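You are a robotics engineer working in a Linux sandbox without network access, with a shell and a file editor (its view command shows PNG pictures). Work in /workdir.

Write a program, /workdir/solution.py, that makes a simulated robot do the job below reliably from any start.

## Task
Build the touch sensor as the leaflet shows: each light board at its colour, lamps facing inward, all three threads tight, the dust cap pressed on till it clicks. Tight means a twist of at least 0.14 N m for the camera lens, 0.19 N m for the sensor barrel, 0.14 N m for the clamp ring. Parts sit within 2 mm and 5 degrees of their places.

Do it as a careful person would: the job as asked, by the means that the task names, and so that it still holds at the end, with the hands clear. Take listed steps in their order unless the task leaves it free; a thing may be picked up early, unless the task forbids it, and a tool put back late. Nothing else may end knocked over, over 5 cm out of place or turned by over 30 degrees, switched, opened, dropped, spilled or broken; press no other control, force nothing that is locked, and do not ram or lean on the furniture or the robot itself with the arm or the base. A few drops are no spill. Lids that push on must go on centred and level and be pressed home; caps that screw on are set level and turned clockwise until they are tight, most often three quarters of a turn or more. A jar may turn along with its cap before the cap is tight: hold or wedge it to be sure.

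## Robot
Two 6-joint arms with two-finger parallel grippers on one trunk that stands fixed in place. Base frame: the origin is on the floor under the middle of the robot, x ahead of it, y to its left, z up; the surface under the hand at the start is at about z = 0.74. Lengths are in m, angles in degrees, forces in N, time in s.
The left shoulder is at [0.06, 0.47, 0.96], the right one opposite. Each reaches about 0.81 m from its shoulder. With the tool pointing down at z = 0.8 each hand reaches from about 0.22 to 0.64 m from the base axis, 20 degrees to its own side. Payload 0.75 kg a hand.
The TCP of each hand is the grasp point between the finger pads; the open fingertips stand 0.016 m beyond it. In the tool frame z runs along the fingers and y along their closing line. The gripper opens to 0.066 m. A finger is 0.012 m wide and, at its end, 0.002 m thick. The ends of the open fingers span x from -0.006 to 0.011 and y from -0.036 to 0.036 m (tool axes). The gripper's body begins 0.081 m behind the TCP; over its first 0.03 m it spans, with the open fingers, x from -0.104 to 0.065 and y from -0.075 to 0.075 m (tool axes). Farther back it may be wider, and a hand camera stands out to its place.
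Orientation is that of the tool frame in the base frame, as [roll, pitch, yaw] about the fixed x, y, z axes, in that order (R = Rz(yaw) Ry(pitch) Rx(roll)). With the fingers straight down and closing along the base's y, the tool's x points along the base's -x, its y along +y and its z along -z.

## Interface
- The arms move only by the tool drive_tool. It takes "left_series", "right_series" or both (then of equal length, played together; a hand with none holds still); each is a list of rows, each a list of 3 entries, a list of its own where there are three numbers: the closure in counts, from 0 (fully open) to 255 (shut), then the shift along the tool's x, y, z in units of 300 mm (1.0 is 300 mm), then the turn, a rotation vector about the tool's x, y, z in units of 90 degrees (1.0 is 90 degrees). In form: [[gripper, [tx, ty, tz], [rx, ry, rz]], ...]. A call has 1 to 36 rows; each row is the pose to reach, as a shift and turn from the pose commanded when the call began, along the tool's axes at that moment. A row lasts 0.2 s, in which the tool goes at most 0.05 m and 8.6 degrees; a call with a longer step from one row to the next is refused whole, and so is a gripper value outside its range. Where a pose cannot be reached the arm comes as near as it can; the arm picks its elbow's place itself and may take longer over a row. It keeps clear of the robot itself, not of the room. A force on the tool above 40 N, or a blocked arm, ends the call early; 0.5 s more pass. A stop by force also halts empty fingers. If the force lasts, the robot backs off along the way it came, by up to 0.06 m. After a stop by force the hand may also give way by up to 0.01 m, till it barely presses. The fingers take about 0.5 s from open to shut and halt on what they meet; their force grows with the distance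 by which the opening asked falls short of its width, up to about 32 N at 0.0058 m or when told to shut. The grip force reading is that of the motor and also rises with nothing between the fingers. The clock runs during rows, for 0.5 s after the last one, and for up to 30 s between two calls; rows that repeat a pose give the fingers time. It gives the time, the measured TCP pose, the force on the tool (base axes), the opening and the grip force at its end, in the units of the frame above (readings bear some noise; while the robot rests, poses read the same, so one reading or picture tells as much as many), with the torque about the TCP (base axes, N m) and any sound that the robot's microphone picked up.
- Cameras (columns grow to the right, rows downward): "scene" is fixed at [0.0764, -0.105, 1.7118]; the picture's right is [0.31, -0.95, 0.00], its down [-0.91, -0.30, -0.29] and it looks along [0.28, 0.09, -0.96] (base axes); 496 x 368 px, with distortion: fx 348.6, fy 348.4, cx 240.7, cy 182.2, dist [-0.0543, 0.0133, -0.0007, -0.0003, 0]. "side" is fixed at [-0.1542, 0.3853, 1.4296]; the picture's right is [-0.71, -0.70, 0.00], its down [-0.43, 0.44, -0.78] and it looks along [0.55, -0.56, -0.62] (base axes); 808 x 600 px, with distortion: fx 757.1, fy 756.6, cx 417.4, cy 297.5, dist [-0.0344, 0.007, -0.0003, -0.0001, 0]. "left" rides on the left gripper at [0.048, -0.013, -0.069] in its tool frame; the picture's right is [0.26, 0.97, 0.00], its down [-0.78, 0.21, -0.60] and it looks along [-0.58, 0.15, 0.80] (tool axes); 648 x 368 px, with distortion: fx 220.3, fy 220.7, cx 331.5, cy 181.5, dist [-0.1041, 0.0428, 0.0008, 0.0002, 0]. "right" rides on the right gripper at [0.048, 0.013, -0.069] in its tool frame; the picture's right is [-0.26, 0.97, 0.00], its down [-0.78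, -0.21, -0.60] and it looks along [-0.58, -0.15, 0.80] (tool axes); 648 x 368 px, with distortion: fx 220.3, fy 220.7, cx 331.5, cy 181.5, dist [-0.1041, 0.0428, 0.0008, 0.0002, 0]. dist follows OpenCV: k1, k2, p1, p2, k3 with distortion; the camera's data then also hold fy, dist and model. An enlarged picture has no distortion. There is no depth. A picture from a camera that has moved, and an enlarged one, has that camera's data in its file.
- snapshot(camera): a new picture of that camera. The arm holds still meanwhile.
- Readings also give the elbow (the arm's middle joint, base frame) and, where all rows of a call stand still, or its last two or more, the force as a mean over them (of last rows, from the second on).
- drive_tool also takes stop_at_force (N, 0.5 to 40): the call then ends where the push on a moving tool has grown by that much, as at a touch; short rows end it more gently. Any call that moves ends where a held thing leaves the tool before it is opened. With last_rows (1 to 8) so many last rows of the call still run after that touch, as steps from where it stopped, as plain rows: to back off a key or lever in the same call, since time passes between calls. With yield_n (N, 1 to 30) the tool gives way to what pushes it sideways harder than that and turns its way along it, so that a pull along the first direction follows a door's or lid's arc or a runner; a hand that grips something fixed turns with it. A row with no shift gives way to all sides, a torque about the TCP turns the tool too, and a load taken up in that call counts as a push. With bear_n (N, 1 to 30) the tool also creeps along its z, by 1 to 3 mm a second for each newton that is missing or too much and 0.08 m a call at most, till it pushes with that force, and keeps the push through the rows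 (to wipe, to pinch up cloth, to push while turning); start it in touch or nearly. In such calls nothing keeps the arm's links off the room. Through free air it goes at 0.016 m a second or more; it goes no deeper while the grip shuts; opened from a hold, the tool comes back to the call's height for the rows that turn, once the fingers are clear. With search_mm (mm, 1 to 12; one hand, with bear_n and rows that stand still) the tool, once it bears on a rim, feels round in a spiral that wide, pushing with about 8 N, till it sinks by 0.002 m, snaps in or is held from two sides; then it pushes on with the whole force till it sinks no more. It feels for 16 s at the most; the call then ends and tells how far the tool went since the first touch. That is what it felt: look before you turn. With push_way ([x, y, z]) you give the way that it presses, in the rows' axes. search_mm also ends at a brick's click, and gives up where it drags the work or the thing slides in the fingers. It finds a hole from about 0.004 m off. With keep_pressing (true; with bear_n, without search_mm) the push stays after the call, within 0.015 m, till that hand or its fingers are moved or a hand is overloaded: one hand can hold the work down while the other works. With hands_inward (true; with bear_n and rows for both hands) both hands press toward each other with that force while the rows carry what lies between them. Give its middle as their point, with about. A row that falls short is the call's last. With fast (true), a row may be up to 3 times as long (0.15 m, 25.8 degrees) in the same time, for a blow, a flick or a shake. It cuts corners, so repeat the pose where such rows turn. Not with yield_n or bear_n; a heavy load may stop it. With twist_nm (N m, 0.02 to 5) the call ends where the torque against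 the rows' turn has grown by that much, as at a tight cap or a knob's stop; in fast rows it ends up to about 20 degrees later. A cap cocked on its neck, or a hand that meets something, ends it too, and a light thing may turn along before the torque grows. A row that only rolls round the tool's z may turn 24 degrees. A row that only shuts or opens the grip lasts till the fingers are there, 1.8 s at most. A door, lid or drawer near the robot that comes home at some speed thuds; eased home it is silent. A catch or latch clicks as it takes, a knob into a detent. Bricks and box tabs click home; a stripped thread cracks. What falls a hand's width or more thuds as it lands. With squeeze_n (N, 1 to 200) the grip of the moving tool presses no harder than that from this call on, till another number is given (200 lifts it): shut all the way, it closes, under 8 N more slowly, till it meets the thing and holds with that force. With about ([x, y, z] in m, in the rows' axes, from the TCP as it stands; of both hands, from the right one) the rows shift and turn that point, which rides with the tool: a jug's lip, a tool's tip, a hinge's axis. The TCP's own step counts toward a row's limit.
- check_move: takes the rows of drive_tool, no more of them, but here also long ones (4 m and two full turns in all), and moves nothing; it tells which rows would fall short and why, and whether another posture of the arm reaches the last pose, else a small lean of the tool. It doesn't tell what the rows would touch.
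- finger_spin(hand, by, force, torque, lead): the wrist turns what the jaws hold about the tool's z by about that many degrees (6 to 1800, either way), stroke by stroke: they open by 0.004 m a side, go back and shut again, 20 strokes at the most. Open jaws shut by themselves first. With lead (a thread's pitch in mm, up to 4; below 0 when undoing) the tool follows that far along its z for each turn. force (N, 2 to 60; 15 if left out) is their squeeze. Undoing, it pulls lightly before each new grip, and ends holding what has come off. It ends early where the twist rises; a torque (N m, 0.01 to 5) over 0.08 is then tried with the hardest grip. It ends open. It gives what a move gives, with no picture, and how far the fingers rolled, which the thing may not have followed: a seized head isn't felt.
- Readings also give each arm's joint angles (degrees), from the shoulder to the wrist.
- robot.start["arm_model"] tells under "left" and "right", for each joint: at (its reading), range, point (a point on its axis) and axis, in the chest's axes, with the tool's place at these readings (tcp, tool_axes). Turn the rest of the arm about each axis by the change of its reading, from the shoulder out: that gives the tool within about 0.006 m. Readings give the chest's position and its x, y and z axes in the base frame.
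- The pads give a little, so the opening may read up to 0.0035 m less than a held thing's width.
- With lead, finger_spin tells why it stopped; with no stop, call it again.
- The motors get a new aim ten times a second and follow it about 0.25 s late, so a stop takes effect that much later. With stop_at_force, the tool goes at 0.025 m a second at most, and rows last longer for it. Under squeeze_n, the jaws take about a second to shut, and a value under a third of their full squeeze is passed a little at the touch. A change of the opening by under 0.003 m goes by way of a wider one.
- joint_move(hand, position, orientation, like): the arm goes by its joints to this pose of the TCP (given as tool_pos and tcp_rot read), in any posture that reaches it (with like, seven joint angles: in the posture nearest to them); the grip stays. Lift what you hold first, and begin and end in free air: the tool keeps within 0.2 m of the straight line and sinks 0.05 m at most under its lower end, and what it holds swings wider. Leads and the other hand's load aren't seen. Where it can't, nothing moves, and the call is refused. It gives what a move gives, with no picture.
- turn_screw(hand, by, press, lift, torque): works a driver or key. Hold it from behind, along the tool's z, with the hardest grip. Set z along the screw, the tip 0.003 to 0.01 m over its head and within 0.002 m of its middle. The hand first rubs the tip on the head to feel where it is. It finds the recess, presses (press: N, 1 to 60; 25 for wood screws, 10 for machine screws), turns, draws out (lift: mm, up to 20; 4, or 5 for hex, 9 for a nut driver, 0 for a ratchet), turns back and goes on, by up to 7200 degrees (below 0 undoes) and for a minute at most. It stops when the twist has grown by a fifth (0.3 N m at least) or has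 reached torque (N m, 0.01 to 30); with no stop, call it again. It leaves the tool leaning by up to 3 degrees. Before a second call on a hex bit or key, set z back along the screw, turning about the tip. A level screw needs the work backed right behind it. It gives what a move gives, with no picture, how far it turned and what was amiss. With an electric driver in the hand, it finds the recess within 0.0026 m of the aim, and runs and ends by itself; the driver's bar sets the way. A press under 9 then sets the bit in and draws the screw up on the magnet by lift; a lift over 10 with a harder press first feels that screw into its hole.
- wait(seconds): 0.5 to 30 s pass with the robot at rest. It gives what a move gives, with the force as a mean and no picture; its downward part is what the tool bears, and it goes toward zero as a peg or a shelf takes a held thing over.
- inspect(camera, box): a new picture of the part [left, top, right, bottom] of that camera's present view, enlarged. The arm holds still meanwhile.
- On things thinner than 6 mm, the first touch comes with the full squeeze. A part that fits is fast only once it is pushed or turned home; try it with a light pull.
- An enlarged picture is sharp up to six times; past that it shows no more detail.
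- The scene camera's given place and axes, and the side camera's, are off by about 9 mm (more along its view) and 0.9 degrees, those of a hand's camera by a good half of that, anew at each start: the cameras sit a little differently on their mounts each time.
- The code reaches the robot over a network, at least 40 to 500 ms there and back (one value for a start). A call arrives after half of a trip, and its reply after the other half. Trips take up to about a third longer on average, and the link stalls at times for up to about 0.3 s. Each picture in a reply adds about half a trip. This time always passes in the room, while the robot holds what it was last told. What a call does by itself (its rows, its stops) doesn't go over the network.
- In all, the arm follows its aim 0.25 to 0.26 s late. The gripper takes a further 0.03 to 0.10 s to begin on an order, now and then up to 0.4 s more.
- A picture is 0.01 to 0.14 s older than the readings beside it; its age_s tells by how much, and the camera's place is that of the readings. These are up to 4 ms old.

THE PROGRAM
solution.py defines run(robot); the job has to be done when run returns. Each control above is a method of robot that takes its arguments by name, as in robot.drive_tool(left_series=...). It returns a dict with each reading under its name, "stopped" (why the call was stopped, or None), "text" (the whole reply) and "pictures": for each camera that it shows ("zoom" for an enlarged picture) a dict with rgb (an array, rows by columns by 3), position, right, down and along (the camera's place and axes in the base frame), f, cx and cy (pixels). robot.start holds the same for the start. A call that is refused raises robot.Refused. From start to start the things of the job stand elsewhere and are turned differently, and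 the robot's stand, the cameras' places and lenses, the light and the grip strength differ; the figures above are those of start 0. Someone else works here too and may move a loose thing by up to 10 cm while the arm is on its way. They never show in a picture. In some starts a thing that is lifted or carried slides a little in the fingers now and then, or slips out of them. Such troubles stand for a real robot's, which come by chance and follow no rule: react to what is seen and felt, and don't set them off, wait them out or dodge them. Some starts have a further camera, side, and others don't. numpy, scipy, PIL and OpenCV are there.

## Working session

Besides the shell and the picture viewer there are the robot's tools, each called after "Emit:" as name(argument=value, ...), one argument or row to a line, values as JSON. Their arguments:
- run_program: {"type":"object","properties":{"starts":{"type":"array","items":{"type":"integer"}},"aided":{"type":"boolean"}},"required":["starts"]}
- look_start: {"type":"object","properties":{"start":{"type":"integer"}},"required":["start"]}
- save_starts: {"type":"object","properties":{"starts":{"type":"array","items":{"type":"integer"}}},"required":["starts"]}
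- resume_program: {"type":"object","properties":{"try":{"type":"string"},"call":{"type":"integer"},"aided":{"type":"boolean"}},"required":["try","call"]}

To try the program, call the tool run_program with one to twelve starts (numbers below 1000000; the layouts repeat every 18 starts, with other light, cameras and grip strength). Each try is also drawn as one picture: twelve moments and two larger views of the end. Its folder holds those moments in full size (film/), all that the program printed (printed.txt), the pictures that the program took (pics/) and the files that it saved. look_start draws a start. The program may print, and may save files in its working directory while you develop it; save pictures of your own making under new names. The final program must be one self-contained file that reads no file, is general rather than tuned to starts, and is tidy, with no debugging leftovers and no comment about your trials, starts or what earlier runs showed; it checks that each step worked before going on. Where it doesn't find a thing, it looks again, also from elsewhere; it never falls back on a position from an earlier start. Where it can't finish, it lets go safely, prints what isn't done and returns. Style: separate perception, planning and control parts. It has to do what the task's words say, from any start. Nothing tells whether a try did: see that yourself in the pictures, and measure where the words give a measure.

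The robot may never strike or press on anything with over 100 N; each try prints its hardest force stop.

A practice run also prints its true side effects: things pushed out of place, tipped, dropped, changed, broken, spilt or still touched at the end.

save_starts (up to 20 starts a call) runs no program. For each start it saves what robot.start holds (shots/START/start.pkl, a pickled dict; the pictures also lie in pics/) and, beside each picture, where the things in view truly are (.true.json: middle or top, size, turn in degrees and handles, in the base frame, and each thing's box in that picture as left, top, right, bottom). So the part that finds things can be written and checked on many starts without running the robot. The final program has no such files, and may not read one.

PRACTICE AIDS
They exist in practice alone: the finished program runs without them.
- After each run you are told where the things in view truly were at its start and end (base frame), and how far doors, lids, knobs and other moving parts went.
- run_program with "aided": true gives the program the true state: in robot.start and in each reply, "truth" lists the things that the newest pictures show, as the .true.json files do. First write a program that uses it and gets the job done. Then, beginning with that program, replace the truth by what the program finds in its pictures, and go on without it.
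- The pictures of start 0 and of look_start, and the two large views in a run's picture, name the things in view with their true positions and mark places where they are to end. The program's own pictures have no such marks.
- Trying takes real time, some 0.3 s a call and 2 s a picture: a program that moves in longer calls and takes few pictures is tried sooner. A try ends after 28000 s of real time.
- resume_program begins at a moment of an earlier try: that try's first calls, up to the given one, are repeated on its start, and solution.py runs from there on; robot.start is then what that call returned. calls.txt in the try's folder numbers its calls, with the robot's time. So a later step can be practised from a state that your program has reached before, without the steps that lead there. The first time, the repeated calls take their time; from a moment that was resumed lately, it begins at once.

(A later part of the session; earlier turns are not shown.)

```bash
cd /workdir; cat src/n_job.py
```

```text
# ======================================================================
# The job
# ======================================================================
MOST_TRIES = 8


class Job:
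    """Builds the sensor in the leaflet's order, with one arm at work and the other parked."""

    def __init__(self, robot):
        self.robot = robot
        self.bench = Bench()
        self.arms = {side: Arm(robot, side, self.bench) for side in ("left", "right")}
        self.in_use = None
        self.failed_picks = {part: [] for part in PARTS}
        self.screwings = {}
        self.steps = [("find the base", self.prepare)]
        for part in PARTS:
            if part is SENSOR_BARREL:
                self.steps.append(("check the light boards", self.check_boards))
            self.steps.append((f"place the {part.name}", partial(self.place, part)))
            if part in BOARDS.values():
                self.steps.append((f"check the {DIFFUSER_RING.name} beside the {part.name}", self.check_diffuser))
            if part.thread:
                self.steps.append((f"tighten the {part.name}", partial(self.tighten, part)))
        self.steps.append((f"press the {DUST_CAP.name} on", partial(self.press, DUST_CAP)))
        self.steps.append(("take the hands clear", partial(self.use, None)))

    def use(self, side):
        if side != self.in_use:
            if self.in_use:
                self.arms[self.in_use].park()
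            if side:
                self.arms[side].wake()
        self.in_use = side
        return self.arms.get(side)

    def reaches(self, without):
        return {side: arm.reach(without) for side, arm in self.arms.items()}

    def overviews(self):
        yield Overview(table_tiles(self.robot, "scene"))
        for number in range(2):
            for arm in self.arms.values():
                yield arm.overview(arm.lookouts[number])

    def survey(self, part):
        """Look the table over with both arms away, from more places till the part is found; tells whether it is."""
        self.use(None)
        self.bench.forget_loose_things()
        for overview in self.overviews():
            self.bench.take_in(overview)
            if part in self.bench.places:
                return True
        return False

    def prepare(self):
        """Park both arms, find the base and calibrate each arm on it."""
        self.use(None)
        for arm in self.arms.values():
            arm.hand.swing(arm.parking)
        self.survey(PARTS[0])
        if self.bench.to_robot is None:
            raise Trouble("the base is not found")
        for side in self.arms:
            self.use(side).calibrate()

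    def is_seated(self, part, height, most_rise=1.8 * MM):
        """Look at a part's seat with the arm in use, or else with the nearer one."""
        nearer = min(self.arms, key=lambda side: norm(self.arms[side].hand.model.shoulder))
        swings = (None,) * bool(self.in_use) + (-40, 40, 0)
        self.bench.places.setdefault(part, part.seated_at(height))
        return self.use(self.in_use or nearer).finds_seated(part, height, most_rise, swings)

    def place(self, part):
        if part not in self.bench.places and not self.survey(part):
            if self.is_seated(part, part.rest):
                return
            if part not in self.bench.places:
                raise Trouble(f"the {part.name} is not found")
        transfer = best_transfer(self.reaches(part), part, self.bench.places[part], self.failed_picks[part])
        print("PLACE", part.name, describe(transfer, part), "t %.0f" % self.robot.t)  #D
        self.failed_picks[part].append(transfer.pick)
        if transfer.cost > NO_WAY:
            self.bench.missed(part)
            raise Trouble(f"no hand can take the {part.name} to its place")
        arm = self.use(transfer.side)
        arm.pick(part, transfer)
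        self.screwings.pop(part, None)
        for each in self.arms.values():
            each.hand.snaps = 0
        arm.insert()
        if part.thread:
            arm.start_thread()
        if part.lean:
            arm.set_lean()
        arm.let_go()
        if not self.is_seated(part, part.rest):
            raise Trouble(f"the {part.name} is not on its seat")

    def check_diffuser(self):
        """Look at the diffuser ring, which a finger may tip along with the camera module, and push it upright."""
        ring = DIFFUSER_RING
        if self.is_seated(ring, ring.rest):
            return
        if ring in self.bench.places:
            side, start, goal = best_nudge(self.reaches(ring), ring, self.bench.places[ring])
            print("NUDGE", side, dm(difference(start, np.eye(4))))  #D
            self.use(side).nudge(start, goal)
        raise Trouble(f"the {ring.name} is not seen upright")

    def check_boards(self):
        """Look at all the boards again, since setting one may tip another, and set anew those that lean."""
        for _ in range(len(BOARDS) + 1):
            if self.in_use:
                self.arms[self.in_use].look_down(UP * 47 * MM, 0)
            leaning = next((board for board in BOARDS.values() if not self.is_seated(board, board.rest)), None)
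            if leaning is None:
                return self.check_diffuser()
            self.place(leaning)
        raise Trouble("the light boards do not stay upright")

    def tighten(self, part):
        if part not in self.bench.places or (part in self.screwings
                                             and not self.is_seated(part, self.screwings[part].height, 3.5 * MM)):
            self.place(part)
        if part not in self.screwings:
            turning = best_turning(self.reaches(part), part, self.in_use)
            if turning is None:
                raise Trouble(f"no hand can turn the {part.name}")
            self.screwings[part] = Screwing(self.arms[turning.side], part, turning)
            print("SCREW", part.name, turning.side, "lean %.0f sweep %.0f" % (np.arcsin(-turning.grip[2, 0]) / DEG, turning.sweep / DEG), "t %.0f" % self.robot.t)  #D
        self.use(self.screwings[part].turning.side)
        self.screwings[part].run()
        if not self.is_seated(part, part.seat[2, 3]):
            raise Trouble(f"the {part.name} is not down on its seat")

    @property
    def snapped(self):
        """Whether a snap was heard since the last part was picked up."""
        return any(arm.hand.snaps for arm in self.arms.values())

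    def press(self, part):
        """Press a part home; one that has caught short of home is first taken off and set anew."""
        if self.snapped or not self.is_seated(part, part.rest):
            self.place(part)
        side, pose = best_press(self.reaches(part), apply(self.bench.places[part], UP * part.height))
        print("PRESS", side, "t %.0f" % self.robot.t)  #D
        self.use(side).press(pose)
        if not (self.snapped and self.is_seated(part, part.seat[2, 3], 0.8 * MM)):
            raise Trouble(f"the {part.name} has not clicked home")

    def free_hand(self):
        if self.in_use:
            self.arms[self.in_use].put_back()

    def attempt(self, step, tries=MOST_TRIES):
        """Do a step, freeing the hand and beginning anew after each trouble; tells whether it is done."""
        for number in range(tries):
            try:
                if number:
                    self.free_hand()
                step()
                return True
            except (Trouble, self.robot.Refused) as trouble:
                print(f"Trouble: {trouble}.")
        return False

    def build(self):
        """Take the steps in turn till one fails; gives the names of those that are not done."""
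        while self.steps:
            keep(self)  #D
            if not self.attempt(self.steps[0][1]):
                break
            self.steps.pop(0)
        return [name for name, _ in self.steps]

    def give_up(self):
        if self.attempt(self.free_hand, 2):
            self.attempt(partial(self.use, None), 2)


def run(robot):
    job = Job(robot)
    undone = job.build()
    if undone:
        job.give_up()
        print("Not done:", "; ".join(undone) + ".")
    else:
        print("The touch sensor is built.")
```

```bash
cd /workdir; cat src/head.py src/a_geometry.py src/e_parts.py src/f_bench.py
```

```text
"""Builds the touch sensor: finds each part, sets it on the base, screws the threads tight and presses the cap on.

The file runs from geometry over perception, kinematics and planning to control and the job itself.
"""
import itertools
import re
from dataclasses import dataclass
from functools import partial

import cv2
import numpy as np
from scipy import ndimage
from scipy.spatial import ConvexHull
from scipy.spatial.transform import Rotation
# ======================================================================
# Geometry
# ======================================================================
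MM = 0.001
DEG = np.pi / 180
UP = np.array([0.0, 0.0, 1.0])


def rotation(vector):
    """Rotation matrix of a rotation vector."""
    return cv2.Rodrigues(np.asarray(vector, float))[0]


def rotation_vector(matrix):
    return Rotation.from_matrix(matrix).as_rotvec()


def frame(position=(0, 0, 0), axes=None):
    """A 4 x 4 pose."""
    pose = np.eye(4)
    pose[:3, 3] = position
    if axes is not None:
        pose[:3, :3] = axes
    return pose


def yawed(angle, position=(0, 0, 0)):
    return frame(position, rotation(UP * angle))


def pitched(pose, angle):
    """The pose turned about its own y."""
    return pose @ frame(axes=rotation(np.array([0, angle, 0])))


def inverse(pose):
    axes = pose[:3, :3].T
    return frame(-axes @ pose[:3, 3], axes)


def apply(pose, points):
    return np.asarray(points) @ pose[:3, :3].T + pose[:3, 3]


def shifted(pose, shift):
    """The pose moved along the outer frame's axes."""
    return frame(pose[:3, 3] + shift, pose[:3, :3])


def nudged(pose, step):
    """The pose after a shift and a turn about its origin, both in the outer frame's axes."""
    return frame(pose[:3, 3] + step[:3], rotation(step[3:]) @ pose[:3, :3])


def difference(pose, origin):
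    """The step that nudges origin into pose."""
    return np.r_[pose[:3, 3] - origin[:3, 3], rotation_vector(pose[:3, :3] @ origin[:3, :3].T)]


def norm(vector):
    return float(np.linalg.norm(vector))


def unit(vector):
    return np.asarray(vector, float) / max(norm(vector), 1e-12)


def wrapped(angle, period=2 * np.pi):
    return (angle + period / 2) % period - period / 2


def heading(vector):
    return float(np.arctan2(vector[1], vector[0]))


def level(angle):
    return np.array([np.cos(angle), np.sin(angle), 0.0])


def tilt_of(pose):
    return float(np.arccos(np.clip(pose[2, 2], -1, 1)))


def leaning(azimuth, lean):
    """Tool axes with a level closing line and the fingers leaning out toward the azimuth."""
    out = level(azimuth)
    z = out * np.sin(lean) - UP * np.cos(lean)
    x = -out * np.cos(lean) - UP * np.sin(lean)
    return np.c_[x, np.cross(z, x), z]


def spread(shift, turn, axes=np.eye(3)):
    """Covariance of a pose from its standard deviations along and about the given axes."""
    both = np.kron(np.eye(2), axes)
    return both @ np.diag(np.r_[np.ones(3) * shift, np.ones(3) * turn] ** 2) @ both.T


@dataclass
class Estimate:
    """A pose and the covariance of the step that would nudge it to the truth."""
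    pose: np.ndarray
    covariance: np.ndarray

    def within(self, outer):
        """The same estimate after a change of frame."""
        both = np.kron(np.eye(2), outer[:3, :3])
        return Estimate(outer @ self.pose, both @ self.covariance @ both.T)

    @property
    def position(self):
        return self.pose[:3, 3]

    @property
    def doubt(self):
        """The largest standard deviation of the position."""
        return float(np.sqrt(np.linalg.eigvalsh(self.covariance[:3, :3])[-1]))


@dataclass
class Block:
    """An upright box with rounded corners that reaches from the table to its top."""
    pose: np.ndarray
    half: tuple
    radius: float
    top: float

    def distance(self, points):
        flat = np.abs((points[..., :2] - self.pose[:2, 3]) @ self.pose[:2, :2]) - self.half
        beside = np.linalg.norm(np.maximum(flat, 0), axis=-1) + np.minimum(flat.max(axis=-1), 0) - self.radius
        above = points[..., 2] - self.pose[2, 3] - self.top
        return np.hypot(np.maximum(beside, 0), np.maximum(above, 0)) + np.minimum(np.maximum(beside, above), 0)

    def corners(self, margin):
        """Points around its foot and its top, that far outside it."""
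        rim = np.array([level(angle) for angle in (np.arange(16) + 0.5) * np.pi / 8])
        foot = rim * (self.radius + margin) + np.sign(rim) * np.r_[self.half, 0]
        return apply(self.pose, np.r_[foot, foot + UP * self.top])

    def within(self, outer):
        return Block(outer @ self.pose, self.half, self.radius, self.top)
# ======================================================================
# The parts, their places and the ways to hold them
# ======================================================================
LEANS = np.arange(-45, 56, 5) * DEG
FULL_OPENING = 66 * MM
FINGER_GAP = 5 * MM


def shortfall(value, least, enough):
    """A cost that is nil where the value is enough and 1 at the least that will do."""
    return np.maximum((enough - value) / (enough - least), 0) ** 2


def finger_pose(azimuth, lean, low, ahead):
    """The hand's pose with its lowest corner at that height and its tips that far ahead (mm)."""
    return frame((level(azimuth) * ahead + UP * (low + 5 * abs(np.sin(lean)))) * MM, leaning(azimuth, lean))


def lean_cost(lean):
    return (lean / (45 * DEG)) ** 2 + 0.5 * (lean < 0)


@dataclass
class Hold:
    """Ways to hold a part across one width, and the gap by which each finger opens to let go.

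    Each way is the hand's pose in the part's frame, how far the part is left to sink, and a cost.
    A cramped hold has a finger close to another part when it lets go.
    """
    width: float
    gap: float
    ways: list
    cramped: bool = False

    def opening(self, gap=None):
        return min(self.width + 2 * (gap or self.gap), FULL_OPENING)


def plain_hold(width, deep, shallow, drop=0.0):
    """Ways to hold a part low down or, where its neighbours are in the way, higher up."""
    ways = [(finger_pose(0, lean, low, 3.5 * np.clip(lean / (25 * DEG), -1, 1)), sink * MM, cost + lean_cost(lean))
            for low, sink, cost in ((deep, drop, 0), (shallow, 0, 2)) for lean in LEANS]
    return Hold(width * MM, FINGER_GAP, ways)


def board_hold(azimuths, width, side, lows, gap, cramped):
    """Ways to hold a board by two sides of that breadth, high enough to pass the diffuser ring."""
    along, up = np.meshgrid(np.arange(0.25, side, 0.5) - side / 2, np.arange(15.25, 29, 0.5))
    ways = []
    for azimuth, lean, low, ahead in itertools.product(np.array(azimuths) * DEG, LEANS, lows, (-2, 0, 2, 3.5, 5)):
        pose = finger_pose(azimuth, lean, low, ahead)
        x, _, z = apply(inverse(pose), (along[..., None] * level(azimuth) + up[..., None] * UP) * MM).T / MM
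        covered = 0.25 * np.sum((z < 0) & (np.abs(x) < 4.95 - 0.2 * z))
        cost = lean_cost(lean) + shortfall(covered, 2.2 * side ** 0.7 + 2, 5 * side ** 0.7 + 7) * 2
        ways += [(pose, drop * MM, cost + (drop / 4) ** 2) for drop in (0, 2, 3, 4) if cost < 6]
    return Hold(width * MM, gap * MM, ways, cramped)


@dataclass
class Thread:
    """A thread: the twist that makes it tight, and the squeezes to run it down, tighten it and try it."""
    torque: float
    running_squeeze: float
    final_squeeze: float
    proof_squeeze: float
    turning: float = 3 * 360 * DEG


@dataclass(eq=False)
class Part:
    """A part: its shape, the room it takes (mm), its holds and its seat.

    Its foot enters at the height of the mouth and comes to rest, until it is screwed or pressed
    home, at the height of the rest. It looks the same from so many sides, or from all with none.
    It is let go with a lean toward its x, and counts as upright up to the most tilt. One that is
    not guided has nothing on its seat to centre it.
    """
    name: str
    shape: Shape
    bulk: list
    holds: list
    seat: np.ndarray
    rest: float
    mouth: float
    sides: int = 0
    thread: Thread = None
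    colour: str = None
    lean: float = 0.0
    most_tilt: float = 4 * DEG
    guided: bool = True

    def blocks(self, pose):
        return [Block(pose, np.array(half) * MM, radius * MM, top * MM) for *half, radius, top in self.bulk]

    @property
    def height(self):
        return max(top for *_, top in self.bulk) * MM

    @property
    def radius(self):
        return max(np.hypot(x, y) + radius for x, y, radius, _ in self.bulk) * MM

    def seated_at(self, height):
        return shifted(self.seat, UP * (height - self.seat[2, 3]))

    def turns(self, pose):
        """The poses in which the part looks the same as in this one."""
        count = self.sides or 36
        return np.array([pose @ yawed(2 * np.pi * i / count) for i in range(count)])

    def turned_like(self, pose, other):
        """Of the poses in which the part looks the same, the one that is nearest to the other."""
        spin = heading(pose[:3, :3].T @ other[:3, 0])
        return pose @ yawed(spin - wrapped(spin, 2 * np.pi / self.sides) if self.sides else spin)


def round_part(name, shape, bulk, hold, heights, **more):
    seat, rest, mouth = np.array(heights) * MM
    return Part(name, shape, [(0, 0, *step) for step in bulk], [hold], frame(UP * seat), rest, mouth, **more)


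BOARD_HOLDS = [board_hold((0, 180), 16, 3, (20, 22, 23.5, 25), 3, cramped=False),
               board_hold((90, -90), 3.1, 16, (25.2,), 2, cramped=True)]
BOARDS = {colour: Part(colour + " light board", BOARD, [(1.6, 8, 0, 29)], BOARD_HOLDS,
                       yawed(yaw) @ frame(np.array([SLOT_RADIUS, 0, 18.3]) * MM), 18.3 * MM, BOSS_TOP * MM,
                       sides=1, colour=colour, lean=1.6 * DEG, most_tilt=2 * DEG)
          for colour, yaw in SLOT_YAWS.items()}
CAMERA_MODULE = Part("camera module", MODULE, [(8.9, 8.9, 0, 17.7), (0, 0, 4.7, 22.1)], [plain_hold(17.8, 11, 13)],
                     frame(UP * 18 * MM), 18 * MM, BOSS_TOP * MM, sides=4)
DIFFUSER_RING = round_part("diffuser ring", DIFFUSER, [(13, 12)], plain_hold(26, 4, 8), (35.9, 35.9, 48.2))
SENSOR_BARREL = round_part("sensor barrel", BARREL, [(28.5, 36), (26, 42)], plain_hold(57, 18, 26),
                           (16.2, 19, BOSS_TOP), thread=Thread(0.19, 8, 10, 24))
DUST_CAP = round_part("dust cap", CAP, [(22, 17.4)], plain_hold(44, 7, 11), (70.4, 71.6, 80))
PARTS = [
    CAMERA_MODULE,
    round_part("camera lens", LENS, [(8.2, 12)], plain_hold(16.2, 3.2, 6), (36.2, 38.2, 40.1),
               thread=Thread(0.14, 14, 200, 200)),
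    DIFFUSER_RING,
    *BOARDS.values(),
    SENSOR_BARREL,
    round_part("clear window", WINDOW, [(23, 12)], plain_hold(46, 6, 8.5, 2.5), (51.7, 51.7, 58.2)),
    round_part("gel dome", DOME, [(22.4, 3.1), (17.9, 14), (13, 18.6)], plain_hold(35.8, 4.8, 7), (63.8, 63.8, 67),
               guided=False),
    round_part("clamp ring", CLAMP, [(29.6, 18)], plain_hold(59, 6, 11), (52.4, 55, 58.2),
               thread=Thread(0.14, 8, 10, 24)),
    DUST_CAP,
]
BASE_BULK = [(0, 0, 48, 51.5, 0, 8), (0, 0, 0, 0, 28.1, 16), (0, 0, 0, 0, 25, BOSS_TOP),
             *((x, y, 0, 0, 4, 11) for x in (-40, 40) for y in (-44, 44))]
BASE_BLOCKS = [Block(frame(np.array([x, y, 0]) * MM), np.array(half) * MM, radius * MM, top * MM)
               for x, y, *half, radius, top in BASE_BULK]


@dataclass
class Load:
    """A part in a hand: its pose in the hand's frame, the plan for it and where it came from."""
    part: Part
    held: np.ndarray
    transfer: "Transfer"
    origin: np.ndarray
# ======================================================================
# Perception: what stands where (from here on, poses are in the frame of the sensor's base)
# ======================================================================
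SURE_SCORE = 1.6


def on_base(pose):
    return norm(pose[:2, 3]) < 30 * MM


def mishaps(part, pose):
    """Poses in which a round part may lie instead: cocked on a rim, or tipped with the module that bears it."""
    axes = [level(azimuth) for azimuth in np.arange(0, 360, 30) * DEG]
    poses = [nudged(pose, np.r_[UP * part.radius, axis] * 8 * DEG) for axis in axes[::2] if not part.sides]
    if part is DIFFUSER_RING:
        foot = CAMERA_MODULE.seat
        poses += [nudged(foot, np.r_[UP * 10 * MM, axis] * tilt * DEG) @ inverse(foot) @ pose
                  for axis in axes for tilt in (12, 23)]
    return poses


def shows_board(view, pose, blockers, colour):
    """Tells whether the picture has a board's colour where a board in that pose would show."""
    points = apply(pose, BOARD_SKIN)
    pixels = view.pixels(points)
    pixels = pixels[view.holds(pixels) & ~hidden(points, placed(BOARD.solids, pose) + blockers)]
    return len(pixels) > 4 and tinge(tints_of(np.maximum(sample(view.rgb, pixels[None])[0], 0) + 4), colour) > 0.2


class Bench:
    """The places of the base, the rack, the parts and everything else on the table."""

    def __init__(self):
        self.to_robot = None
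        self.rack = None
        self.clutter = None
        self.places = {}
        self.misses = []

    def forget_loose_things(self):
        self.rack = self.clutter = None
        self.places = {part: pose for part, pose in self.places.items() if on_base(pose)}

    def missed(self, part):
        """Note that a part is not where it was thought to be."""
        self.misses.append((part, self.places.pop(part)[:3, 3]))

    def take_in(self, overview):
        """Fill in, from an overview, what has no place yet."""
        if self.to_robot is None:
            score, pose = overview.candidates(BASE, 2)[0]
            if score < SURE_SCORE:
                return
            self.to_robot = overview.base_facing(pose)
        self.find_boards(overview)
        self.find_others(overview)
        if self.clutter is None:
            known = [block.within(self.to_robot) for block in self.blocks()]
            self.clutter = Relief(overview.clutter(known), self.to_robot)

    def find_boards(self, overview):
        score, pose = overview.candidates(RACK, 2)[0]
        if score > SURE_SCORE:
            rack = overview.rack_facing(pose)
            self.rack = inverse(self.to_robot) @ rack
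            for colour, place in overview.boards(rack).items():
                self.places.setdefault(BOARDS[colour], inverse(self.to_robot) @ place)

    def find_others(self, overview):
        offers = []
        for part in PARTS:
            if part not in self.places and part.shape in FACES:
                for score, pose in overview.candidates(part.shape, part.sides):
                    pose = inverse(self.to_robot) @ pose
                    misses = sum(other is part and norm(at - pose[:3, 3]) < 10 * MM for other, at in self.misses)
                    offers.append((score - 0.1 * misses, part, pose))
        for score, part, pose in sorted(offers, key=lambda offer: -offer[0]):
            room = min(block.distance(pose[:3, 3]) for block in self.blocks())
            if score > SURE_SCORE and part not in self.places and room > part.radius / 2:
                self.places[part] = pose
                print("  found", part.name, "%.2f" % score, f1(pose[:3, 3] / MM))  #D

    def blocks(self, without=None):
        blocks = list(BASE_BLOCKS)
        if self.rack is not None:
            blocks.append(Block(self.rack, np.array([20, 68]) * MM, 0, 17 * MM))
        return blocks + [block for part, pose in self.places.items() if part is not without
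                         for block in part.blocks(pose)]

    def obstacles(self, without=None):
        return self.blocks(without) + ([self.clutter] if self.clutter else [])

    def solids(self, near, without):
        """The solids around a point that may hide a shape from a hand's camera."""
        things = [(BASE, BASE, np.eye(4)), (RACK, RACK, self.rack)]
        things += [(part, part.shape, pose) for part, pose in self.places.items()]
        return [solid for thing, shape, pose in things
                if thing is not without and pose is not None and norm((pose[:3, 3] - near)[:2]) < 0.14
                for solid in placed(shape.solids, pose)]


class Eye:
    """Measures things with the camera of one hand."""

    def __init__(self, hand, bench):
        self.hand = hand
        self.bench = bench

    @property
    def model(self):
        return self.hand.model

    def blockers(self, without, load=None):
        in_hand = finger_shape(self.hand.width).solids + (placed(load.part.shape.solids, load.held) if load else [])
        camera = self.model.camera(self.hand.angles)
        return (placed(in_hand, inverse(self.model.mount()))
                + placed(self.bench.solids(camera[:3, 3], without), inverse(camera)))

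    def study_base(self, load=None):
        """Find the base and let the arm's model learn from it; tells whether it was found."""
        base = Estimate(np.eye(4), spread(0.6 * MM, 0.3 * DEG))
        rough = self.model.expected(self.hand.angles, base)
        view, angles = self.hand.look(rough.position, 0.06 + 2 * rough.doubt)
        guess, blockers = self.model.expected(angles, base), self.blockers(BASE, load)
        fit = search(view, BASE, guess.pose, guess.covariance, blockers)[0]
        fit = refine(view, BASE, fit.pose, spread(10 * MM, 3 * DEG), blockers, (3, 2))
        found = fit.support > 0.6 and fit.count > 60
        trace(self, "base", fit, guess.pose, BASE, blockers)  #D
        if found:
            self.model.learn(angles, fit)
        return found

    def study_fingers(self):
        """Find the empty fingers and let the arm's model learn how its camera is mounted."""
        guess = self.model.expected(None, Estimate(np.eye(4), spread(0.5 * MM, 0.3 * DEG)))
        view, _ = self.hand.look(guess.position, 0.05)
        shape = finger_shape(self.hand.width)
        fit = search(view, shape, guess.pose, guess.covariance)[0]
        fit = refine(view, shape, fit.pose, spread(3 * MM, 1 * DEG), (), (3, 2))
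        trace(self, "fingers", fit, guess.pose, shape, ())  #D
        if fit.support > 0.5:
            self.model.learn(None, fit)
        return fit.support > 0.5

    def fit_part(self, part, estimate, turns, in_hand, others=(), colour=None):
        """A part's pose in the base's or the hand's frame, near the estimate or the others; None if it isn't seen."""
        rough = self.model.expected(None if in_hand else self.hand.angles, estimate)
        stray = max((norm(other.position - estimate.position) for other in others), default=0)
        ball = np.hypot(part.radius, part.height / 2) + 2.5 * rough.doubt + stray
        view, angles = self.hand.look(apply(rough.pose, UP * part.height / 2), ball)
        guess, *others = (self.model.expected(None if in_hand else angles, each) for each in (estimate, *others))
        camera = self.model.mount() if in_hand else self.model.camera(angles)
        blockers, turns = self.blockers(part), [camera[:3, :3].T @ turn for turn in turns]
        near = search(view, part.shape, guess.pose, guess.covariance / 9, blockers, tries=2)[0]
        fits = search(view, part.shape, guess.pose, guess.covariance, blockers, turns)
        fits += [search(view, part.shape, other.pose, other.covariance, blockers, tries=2)[0] for other in others]
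        best = max(fits, key=lambda fit: fit.merit)
        fit = near if near.merit > best.merit - 0.02 else best
        trace(self, part.name + " held" * in_hand, fit, guess.pose, part.shape, self.blockers(part))  #D
        seen = fit.support > 0.45 and fit.count > 20 and (not colour or shows_board(view, fit.pose, blockers, colour))
        return camera @ fit.pose if seen else None

    def standing(self, part, pose, doubt):
        """The pose of a part that stands on the table or in the rack, about that near to the pose."""
        tilts, spin = ((2, 5), 2) if part.sides == 1 else ((0.4, 0.4), 5)
        covariance = spread(np.array([doubt, doubt, 0.8 * MM]), np.array([*tilts, spin]) * DEG, pose[:3, :3])
        turns = [UP * angle * DEG for angle in ((-8, 0, 8) if part.sides > 1 else (0,))]
        found = self.fit_part(part, Estimate(pose, covariance), turns, False)
        if found is None or part.sides == 1:
            return found
        return yawed(heading((found if part.sides else pose)[:3, 0]), found[:3, 3])

    def seated(self, part, pose):
        """The pose of a part that was left in this pose on the base."""
        estimate = Estimate(pose, spread(np.array([1, 1, 2]) * MM, np.array([2, 4, 2]) * DEG, pose[:3, :3]))
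        others = [Estimate(other, spread(0.8 * MM, 3 * DEG)) for other in mishaps(part, pose)]
        turns = [pose[:3, 1] * angle * DEG for angle in (-4, 0, 4)]
        return self.fit_part(part, estimate, turns, False, others, part.colour)

    def in_fingers(self, load):
        """The pose of a held part in the hand's frame; it may have slid or swung between the pads."""
        estimate = Estimate(load.held, spread(np.array([2, 0.4, 2]) * MM, np.array([1.5, 6, 1.5]) * DEG))
        return self.fit_part(load.part, estimate, [np.array([0, angle * DEG, 0]) for angle in (-8, 0, 8)], True)
```

```bash
cd /workdir; cat src/m_skills.py
```

```text
# ======================================================================
# Control: skills of one arm
# ======================================================================
PICK_SQUEEZE = 20
FIRST_TURN = 30 * DEG


class Trouble(Exception):
    """A step did not work; another try may."""


class Arm:
    """One arm with its hand, its camera and what it carries."""

    def __init__(self, robot, side, bench):
        self.hand = Hand(robot, side)
        self.eye = Eye(self.hand, bench)
        self.bench = bench
        self.load = None
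        outward = 1 if side == "left" else -1
        self.parking = frame((0.3, 0.6 * outward, 1.02), leaning(20 * DEG * outward, 0))
        self.lookouts = [frame((0.38, y * outward, 1.0), leaning(0, -15 * DEG)) for y in (0.1, 0.25)]

    def reach(self, without=None):
        return Reach(self.hand.model, self.bench.obstacles(without))

    def check_load(self):
        if self.load and self.hand.width < 0.55 * self.load.transfer.hold.width:
            part, self.load = self.load.part, None
            raise Trouble(f"the {part.name} is not in the fingers")

    def travel(self, goal):
        hand = self.hand
        for _ in range(3):
            if hand.usual_play is not None:
                hand.glide([shifted(hand.pose, UP * max(0.02, 0.1 - hand.pose[2, 3]))])
                hand.swing(hand.chain.pose(hand.angles - hand.usual_play.mean(axis=0)))
            width = hand.width if self.load else FULL_OPENING
            stopped = hand.sweep(self.reach().route(hand.pose, goal, width, self.load))
            print("  travel#%d" % hand.robot.n, hand.side, dm(difference(hand.pose, goal)), f1(hand.angles / DEG))  #D
            self.check_load()
            if not stopped:
                return
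        raise Trouble("the arm is stopped on its way: " + stopped)

    def wake(self):
        """Order the parked arm anew, since a stop of the other arm resets its orders too."""
        self.hand.swing(self.parking)

    def park(self):
        self.travel(self.hand.model.robot_pose @ self.parking @ FINGERTIPS)

    def overview(self, lookout):
        """The table as this hand's camera sees it from a pose in the robot's frame."""
        self.hand.swing(lookout)
        view = enlarged(self.hand.robot, self.hand.side)
        if self.hand.model:
            view.pose = self.bench.to_robot @ self.hand.model.camera(self.hand.angles)
        self.hand.swing(self.parking)
        return Overview([view])

    def calibrate(self):
        """Learn where the hand and its camera truly are, from views of the base and of the fingers."""
        hand = self.hand
        hand.model = ArmModel(hand.chain, hand.robot.start, inverse(self.bench.to_robot))
        sightings = 0
        for number, view in enumerate(STUDY_VIEWS * 2):
            pose = self.reach().viewpoint(UP * 15 * MM, *view)
            if number == 0:
                self.travel(pose)
            else:
                hand.glide([pose])
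            sightings += self.eye.study_base()
            if sightings == len(STUDY_VIEWS):
                break
        for width in (40 * MM, 20 * MM):
            hand.grip(width)
            self.eye.study_fingers()
        print(hand.side, "errors", f1(hand.model.errors / np.r_[[DEG] * 6, [MM] * 3, [DEG] * 3, [MM] * 3, [DEG] * 3]))  #D
        if sightings < 5:
            raise Trouble(f"the {hand.side} hand's camera does not make out the base")

    def locate(self, part):
        """Measure a loose part's pose from where the hand is, first roughly and then closely."""
        pose = self.bench.places[part]
        for doubt in (3 * MM + 0.012 * norm(pose[:2, 3]), 1 * MM):
            pose = self.eye.standing(part, pose, doubt)
            if pose is None:
                self.bench.missed(part)
                raise Trouble(f"the {part.name} is not where it was")
            self.bench.places[part] = pose
        return pose

    def reach_down(self, goal, rise):
        """Bring the open fingers down to a pose from that far above it."""
        self.hand.glide([shifted(goal, UP * 0.7 * rise), shifted(goal, UP * 4 * MM)], pace=6 * MM)
        self.hand.line_up(shifted(goal, UP * 4 * MM))
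        if self.hand.lower(goal) > 2 * MM:
            raise Trouble("the fingers are held up on their way down")

    def pick(self, part, transfer):
        hand, hold = self.hand, transfer.hold
        grip = inverse(self.bench.places[part]) @ transfer.pick
        rise = part.height - grip[2, 3] + 20 * MM
        hand.closure = 0
        self.travel(shifted(transfer.pick, UP * rise))
        place = self.bench.places[part] if on_base(self.bench.places[part]) else self.locate(part)
        hand.grip(hold.opening(FINGER_GAP))
        self.reach_down(place @ grip, rise)
        print("  at grip", dm(difference(inverse(place) @ hand.pose, grip)))  #D
        hand.grip(0, squeeze_n=PICK_SQUEEZE)
        print("  gripped %.1f" % (hand.width / MM), hand.reading[hand.side + "_gripper_force"])  #D
        if abs(hand.width - hold.width) > 1.5 * MM + 0.06 * hold.width:
            if on_base(place):
                self.bench.missed(part)
            raise Trouble(f"the fingers did not close on the {part.name}")
        held = inverse(hand.pose) @ place
        held[1, 3] -= apply(held, UP * grip[2, 3])[1]
        self.load = Load(part, held, transfer, self.bench.places.pop(part))
        hand.glide([shifted(hand.pose, UP * 22 * MM)], pace=5 * MM)
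        self.check_load()

    def holding_at(self, height, aside=np.zeros(3)):
        """The hand's pose that has the load over its seat, with its foot at that height."""
        load = self.load
        pose = load.part.turned_like(load.part.seated_at(height), load.transfer.place @ load.held)
        return pitched(shifted(pose, aside), load.part.lean) @ inverse(load.held)

    @property
    def load_pose(self):
        return self.hand.pose @ self.load.held

    def gauge_load(self):
        """Measure how the load lies in the fingers."""
        self.check_load()
        held = self.eye.in_fingers(self.load)
        if held is not None:
            self.load.held = held
        return held is not None

    def sink_to(self, heights, pace, aside):
        """Lower the load through these heights; tells whether it came near the last one."""
        self.hand.glide([self.holding_at(height, aside) for height in heights], pace=pace)
        self.check_load()
        print("   sunk#%d to %.1f" % (self.hand.robot.n, heights[-1] / MM), dm(difference(self.hand.pose @ self.load.held, self.holding_at(0) @ self.load.held)))  #D
        return self.load_pose[2, 3] < heights[-1] + 4 * MM

    def enter(self, depth, aside):
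        """Feed the load through its mouth and down to that depth; tells whether it got there upright."""
        hand, mouth = self.hand, self.load.part.mouth
        hand.line_up(self.holding_at(mouth + 4 * MM, aside))
        inside = max(mouth - 3.5 * MM, depth)
        print("   lined up#%d" % hand.robot.n, dm(difference(hand.pose, self.holding_at(mouth, aside))))  #D
        if hand.lower(self.holding_at(inside, aside)) > (mouth - inside) / 2:
            return False
        print("   inside#%d" % hand.robot.n, dm(difference(hand.pose, self.holding_at(inside))))  #D
        if self.load_pose[2, 3] > depth + 3 * MM:
            self.sink_to([depth + 1.5 * MM], 1.2 * MM, aside)
        if inside > depth and hand.lower(self.holding_at(depth)) > 2 * MM:
            return False
        if not self.load.part.guided:
            hand.line_up(self.holding_at(depth))
        self.gauge_load()
        print("   entered#%d" % hand.robot.n, dm(difference(hand.pose, self.holding_at(depth))))  #D
        return self.load_pose[2, 3] < depth + 3 * MM and tilt_of(self.load_pose) < self.load.part.lean + 4.5 * DEG

    def insert(self):
        """Bring the load to its seat and lower it in, trying again where it meets a rim."""
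        hand, part = self.hand, self.load.part
        outward = unit(part.seat[:3, 3] * [1, 1, 0])
        top = max(block.pose[2, 3] + block.top for block in self.bench.blocks() if on_base(block.pose))
        self.travel(self.holding_at(top + 20 * MM, outward * 2 * MM))
        hand.glide([self.holding_at(top + 10 * MM, outward * 2 * MM)], pace=5 * MM)
        self.eye.study_base(self.load)
        for attempt in range(10):
            if not self.gauge_load() and not self.gauge_load():
                raise Trouble(f"the {part.name} is not seen in the fingers")
            if not self.reach().reaches(self.holding_at(part.mouth)):
                raise Trouble(f"the {part.name} has swung too far in the fingers")
            aside = level(2.4 * attempt) * 0.7 * MM * (attempt > 1)
            past_others = (self.load_pose[2, 3] < top or top < part.mouth + 8 * MM
                           or self.sink_to([top + 4 * MM, top - 5 * MM], 3 * MM, aside + outward * 1.5 * MM))
            if (past_others and self.sink_to([part.mouth + 8 * MM, part.mouth + 4.5 * MM], 3 * MM, aside)
                    and self.enter(part.rest + self.load.transfer.drop, aside)):
                return
            hand.glide([self.holding_at(max(self.load_pose[2, 3], part.mouth) + 10 * MM)], pace=3 * MM)
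        raise Trouble(f"the {part.name} does not go into its place")

    def set_lean(self):
        """Give a board that is in its slot the slight outward lean from which it settles upright."""
        part = self.load.part
        for _ in range(3):
            miss = part.lean - rotation_vector((inverse(part.seat) @ self.load_pose)[:3, :3])[1]
            goal = pitched(self.load_pose, miss) @ inverse(self.load.held)
            print("   straighten", dm(difference(inverse(self.load.part.seat) @ self.load_pose, np.eye(4))))  #D
            if abs(miss) < 1.1 * DEG or not self.reach().reaches(goal):
                return
            self.hand.glide([goal], pace=1.2 * MM)
            if not self.gauge_load():
                return

    def withdraw(self, opening, gently=False):
        """Open the fingers and lift them over whatever they held."""
        hand = self.hand
        if hand.closure == 255:
            hand.relax()
            (hand.ease_open if gently else hand.grip)(opening)
        near = [block for block in self.bench.blocks() if block.distance(hand.pose[:3, 3]) < 0.03]
        top = max((block.pose[2, 3] + block.top for block in near), default=0)
        hand.glide([shifted(hand.pose, UP * max(top + 18 * MM - hand.pose[2, 3], 5 * MM))], pace=5 * MM)
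        hand.grip(FULL_OPENING)

    def let_go(self):
        load = self.load
        self.bench.places[load.part] = shifted(self.load_pose, -UP * load.transfer.drop * on_base(self.load_pose))
        self.load = None
        self.withdraw(load.transfer.hold.opening(), load.transfer.hold.cramped)

    def over_origin(self, height):
        return shifted(self.load.origin, UP * height) @ inverse(self.load.held)

    def put_back(self):
        """Free the hand: a load goes back to where it came from, which may be a slot."""
        hand = self.hand
        if self.load is None:
            self.withdraw(min(hand.width + 2 * FINGER_GAP, FULL_OPENING))
            return
        self.travel(self.over_origin(25 * MM))
        for _ in range(6):
            hand.glide([self.over_origin(18 * MM)], pace=3 * MM)
            self.gauge_load()
            hand.glide([self.over_origin(14 * MM)], pace=3 * MM)
            hand.line_up(self.over_origin(13 * MM))
            if hand.lower(self.over_origin(5 * MM)) < 2 * MM and hand.lower(self.over_origin(0)) < 3 * MM:
                break
        print("   put back", dm(difference(self.load_pose, self.load.origin)))  #D
        self.let_go()

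    def look_down(self, target, swing):
        self.travel(self.reach().viewpoint(target, swing, 5, target[2] / MM + 30, 15))

    def finds_seated(self, part, height, most_rise, swings):
        """Tells whether a part stands on its seat at that height; where it seems not to, two views must agree."""
        goal = part.turned_like(part.seated_at(height), self.bench.places[part])
        middle, verdicts = UP * part.height / 2, []
        for swing in swings:
            if swing is not None:
                self.look_down(UP * (height + part.height), swing)
            self.eye.study_base()
            pose = self.eye.seated(part, goal)
            if pose is not None:
                self.bench.places[part] = shifted(pose, UP * max(height - pose[2, 3], 0))
                print("  INSPECT", part.name, dm(difference(inverse(goal) @ pose, np.eye(4))), truth(self, part))  #D
                miss = apply(pose, middle) - apply(goal, middle)
                verdicts.append(norm(miss[:2]) < 2 * MM and abs(miss[2]) < most_rise and tilt_of(pose) < part.most_tilt)
                if verdicts == [True] or verdicts.count(verdicts[-1]) == 2:
                    break
        if not verdicts:
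            self.bench.missed(part)
        return verdicts[-1:] == [True]

    def start_thread(self):
        """Give the load its first clockwise turn, so that its thread takes."""
        pose = self.holding_at(self.load.part.rest - 1 * MM)
        self.hand.glide([yawed(-angle) @ pose for angle in np.linspace(0, FIRST_TURN, 11)[1:]], pace=12 * MM)
        self.check_load()

    def nudge(self, start, goal):
        """Come down with open fingers at the start, push sideways to the goal and go back."""
        above = shifted(start, UP * 25 * MM)
        self.travel(above)
        self.eye.study_base()
        self.reach_down(start, 25 * MM)
        self.hand.glide([goal], pace=1.5 * MM)
        print("   nudged", dm(difference(self.hand.pose, goal)))  #D
        self.hand.glide([start, above], pace=5 * MM)

    def press(self, pose):
        """Bear down with shut fingers at a pose in one steady push, and harder if nothing snaps."""
        hand = self.hand
        self.travel(shifted(pose, UP * 25 * MM))
        hand.grip(0, squeeze_n=PICK_SQUEEZE)
        self.reach_down(shifted(pose, UP * 5 * MM), 20 * MM)
        touch = hand.model.solve(pose, hand.angles)
        for force in (10, 13):
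            stopped = hand.push(touch, force, 8)
            print("   push", force, dm(difference(hand.pose, pose)), f1(hand.reading[hand.side + "_wrist_force"]), said(hand))  #D
            if stopped or hand.snaps:
                break
        hand.push(touch, 0, 10)
        hand.glide([shifted(pose, UP * 25 * MM)], pace=5 * MM)
        hand.grip(FULL_OPENING)


class Screwing:
    """Screws a part down in strokes. The grip is the clutch: it slips at a twist set by its squeeze."""

    FINAL_STROKE, RUN_UP = 45 * DEG, 6 * DEG
    PROOF_STEP, IDLE_STEPS, PROOF_STEPS = 1.5 * DEG, 3, 14

    def __init__(self, arm, part, turning):
        self.arm = arm
        self.hand = arm.hand
        self.part = part
        self.turning = turning
        self.angle = 0.0
        self.turned = FIRST_TURN

    @property
    def height(self):
        return np.interp(self.turned, [0, self.part.thread.turning], [self.part.rest, self.part.seat[2, 3]])

    def pose(self, angle, lift):
        return yawed(-angle, UP * (self.height + lift)) @ self.turning.grip

    def sweep_to(self, angle, lift):
        count = int(abs(angle - self.angle) / (4 * DEG)) + 1
        self.hand.glide([self.pose(a, lift) for a in np.linspace(self.angle, angle, count + 1)[1:]], pace=27 * MM)
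        self.angle = angle

    def go_back(self, by):
        """Bring the open fingers beside the part, that far before the end of the sweep."""
        hand, start = self.hand, max(self.turning.sweep - by, 0)
        if start != self.angle:
            self.sweep_to(start, 2.5 * MM)
        if norm(difference(self.pose(start, 0), hand.pose)[:2]) > 1.5 * MM:
            hand.line_up(self.pose(start, 2.5 * MM))
        if hand.lower(self.pose(start, 0)) > 1.5 * MM:
            raise Trouble(f"the fingers do not get down beside the {self.part.name}")
        print("   regrip", dm(difference(self.hand.pose, self.pose(start, 0))))  #D

    def check_grip(self):
        width = self.part.holds[0].width
        if abs(self.hand.width - width) > 3 * MM + 0.06 * width:
            raise Trouble(f"the fingers have lost the {self.part.name}")

    def grip(self, squeeze):
        self.hand.grip(0, squeeze_n=squeeze)
        self.check_grip()

    def release(self):
        self.check_grip()
        self.hand.relax()
        self.hand.grip(self.part.holds[0].opening())

    def stroke(self, by, squeeze):
        """Go back open, grip, turn on by that much and open again."""
        self.go_back(by)
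        self.grip(squeeze)
        self.turned += self.turning.sweep - self.angle
        self.sweep_to(self.turning.sweep, -1 * MM)
        print("   stroke#%d %.0f twist %.2f w %.1f" % (self.hand.robot.n, self.turned / DEG, self.hand.twist, self.hand.width / MM), dm(difference(self.hand.pose, self.pose(self.angle, 0))), said(self.hand))  #D
        self.release()

    def twists(self, count):
        """Wind the arm on in small steps and give the twist read after each."""
        for _ in range(count):
            self.hand.wind(self.PROOF_STEP)
            self.angle += self.PROOF_STEP
            print("   wound %.2f" % self.hand.twist, dm(difference(self.hand.pose, self.pose(self.angle, 0))))  #D
            yield self.hand.twist

    def is_tight(self):
        """Tells whether the part bears well over its twist; steps with open fingers show the joints' friction."""
        self.go_back(self.RUN_UP + (self.IDLE_STEPS + self.PROOF_STEPS) * self.PROOF_STEP)
        self.sweep_to(self.angle + self.RUN_UP, 0)
        friction = np.mean(list(self.twists(self.IDLE_STEPS)))
        self.grip(self.part.thread.proof_squeeze)
        tight = any(twist - friction > 1.35 * self.part.thread.torque for twist in self.twists(self.PROOF_STEPS))
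        print("   PROOF", self.part.name, tight, "friction %.2f" % friction, "twist %.2f" % self.hand.twist)  #D
        self.release()
        return tight

    def run(self):
        thread, hold = self.part.thread, self.part.holds[0]
        rise = self.part.height - self.turning.grip[2, 3] + 18 * MM
        self.angle = 0.0
        self.arm.travel(self.pose(0, rise))
        self.arm.eye.study_base()
        self.hand.grip(hold.opening())
        self.arm.reach_down(self.pose(0, 0), rise)
        while self.turned < thread.turning:
            self.stroke(thread.turning + self.FINAL_STROKE - self.turned, thread.running_squeeze)
        for _ in range(6):
            self.stroke(self.FINAL_STROKE, thread.final_squeeze)
            if self.is_tight():
                self.arm.withdraw(hold.opening())
                return
        raise Trouble(f"the {self.part.name} does not get tight")
```

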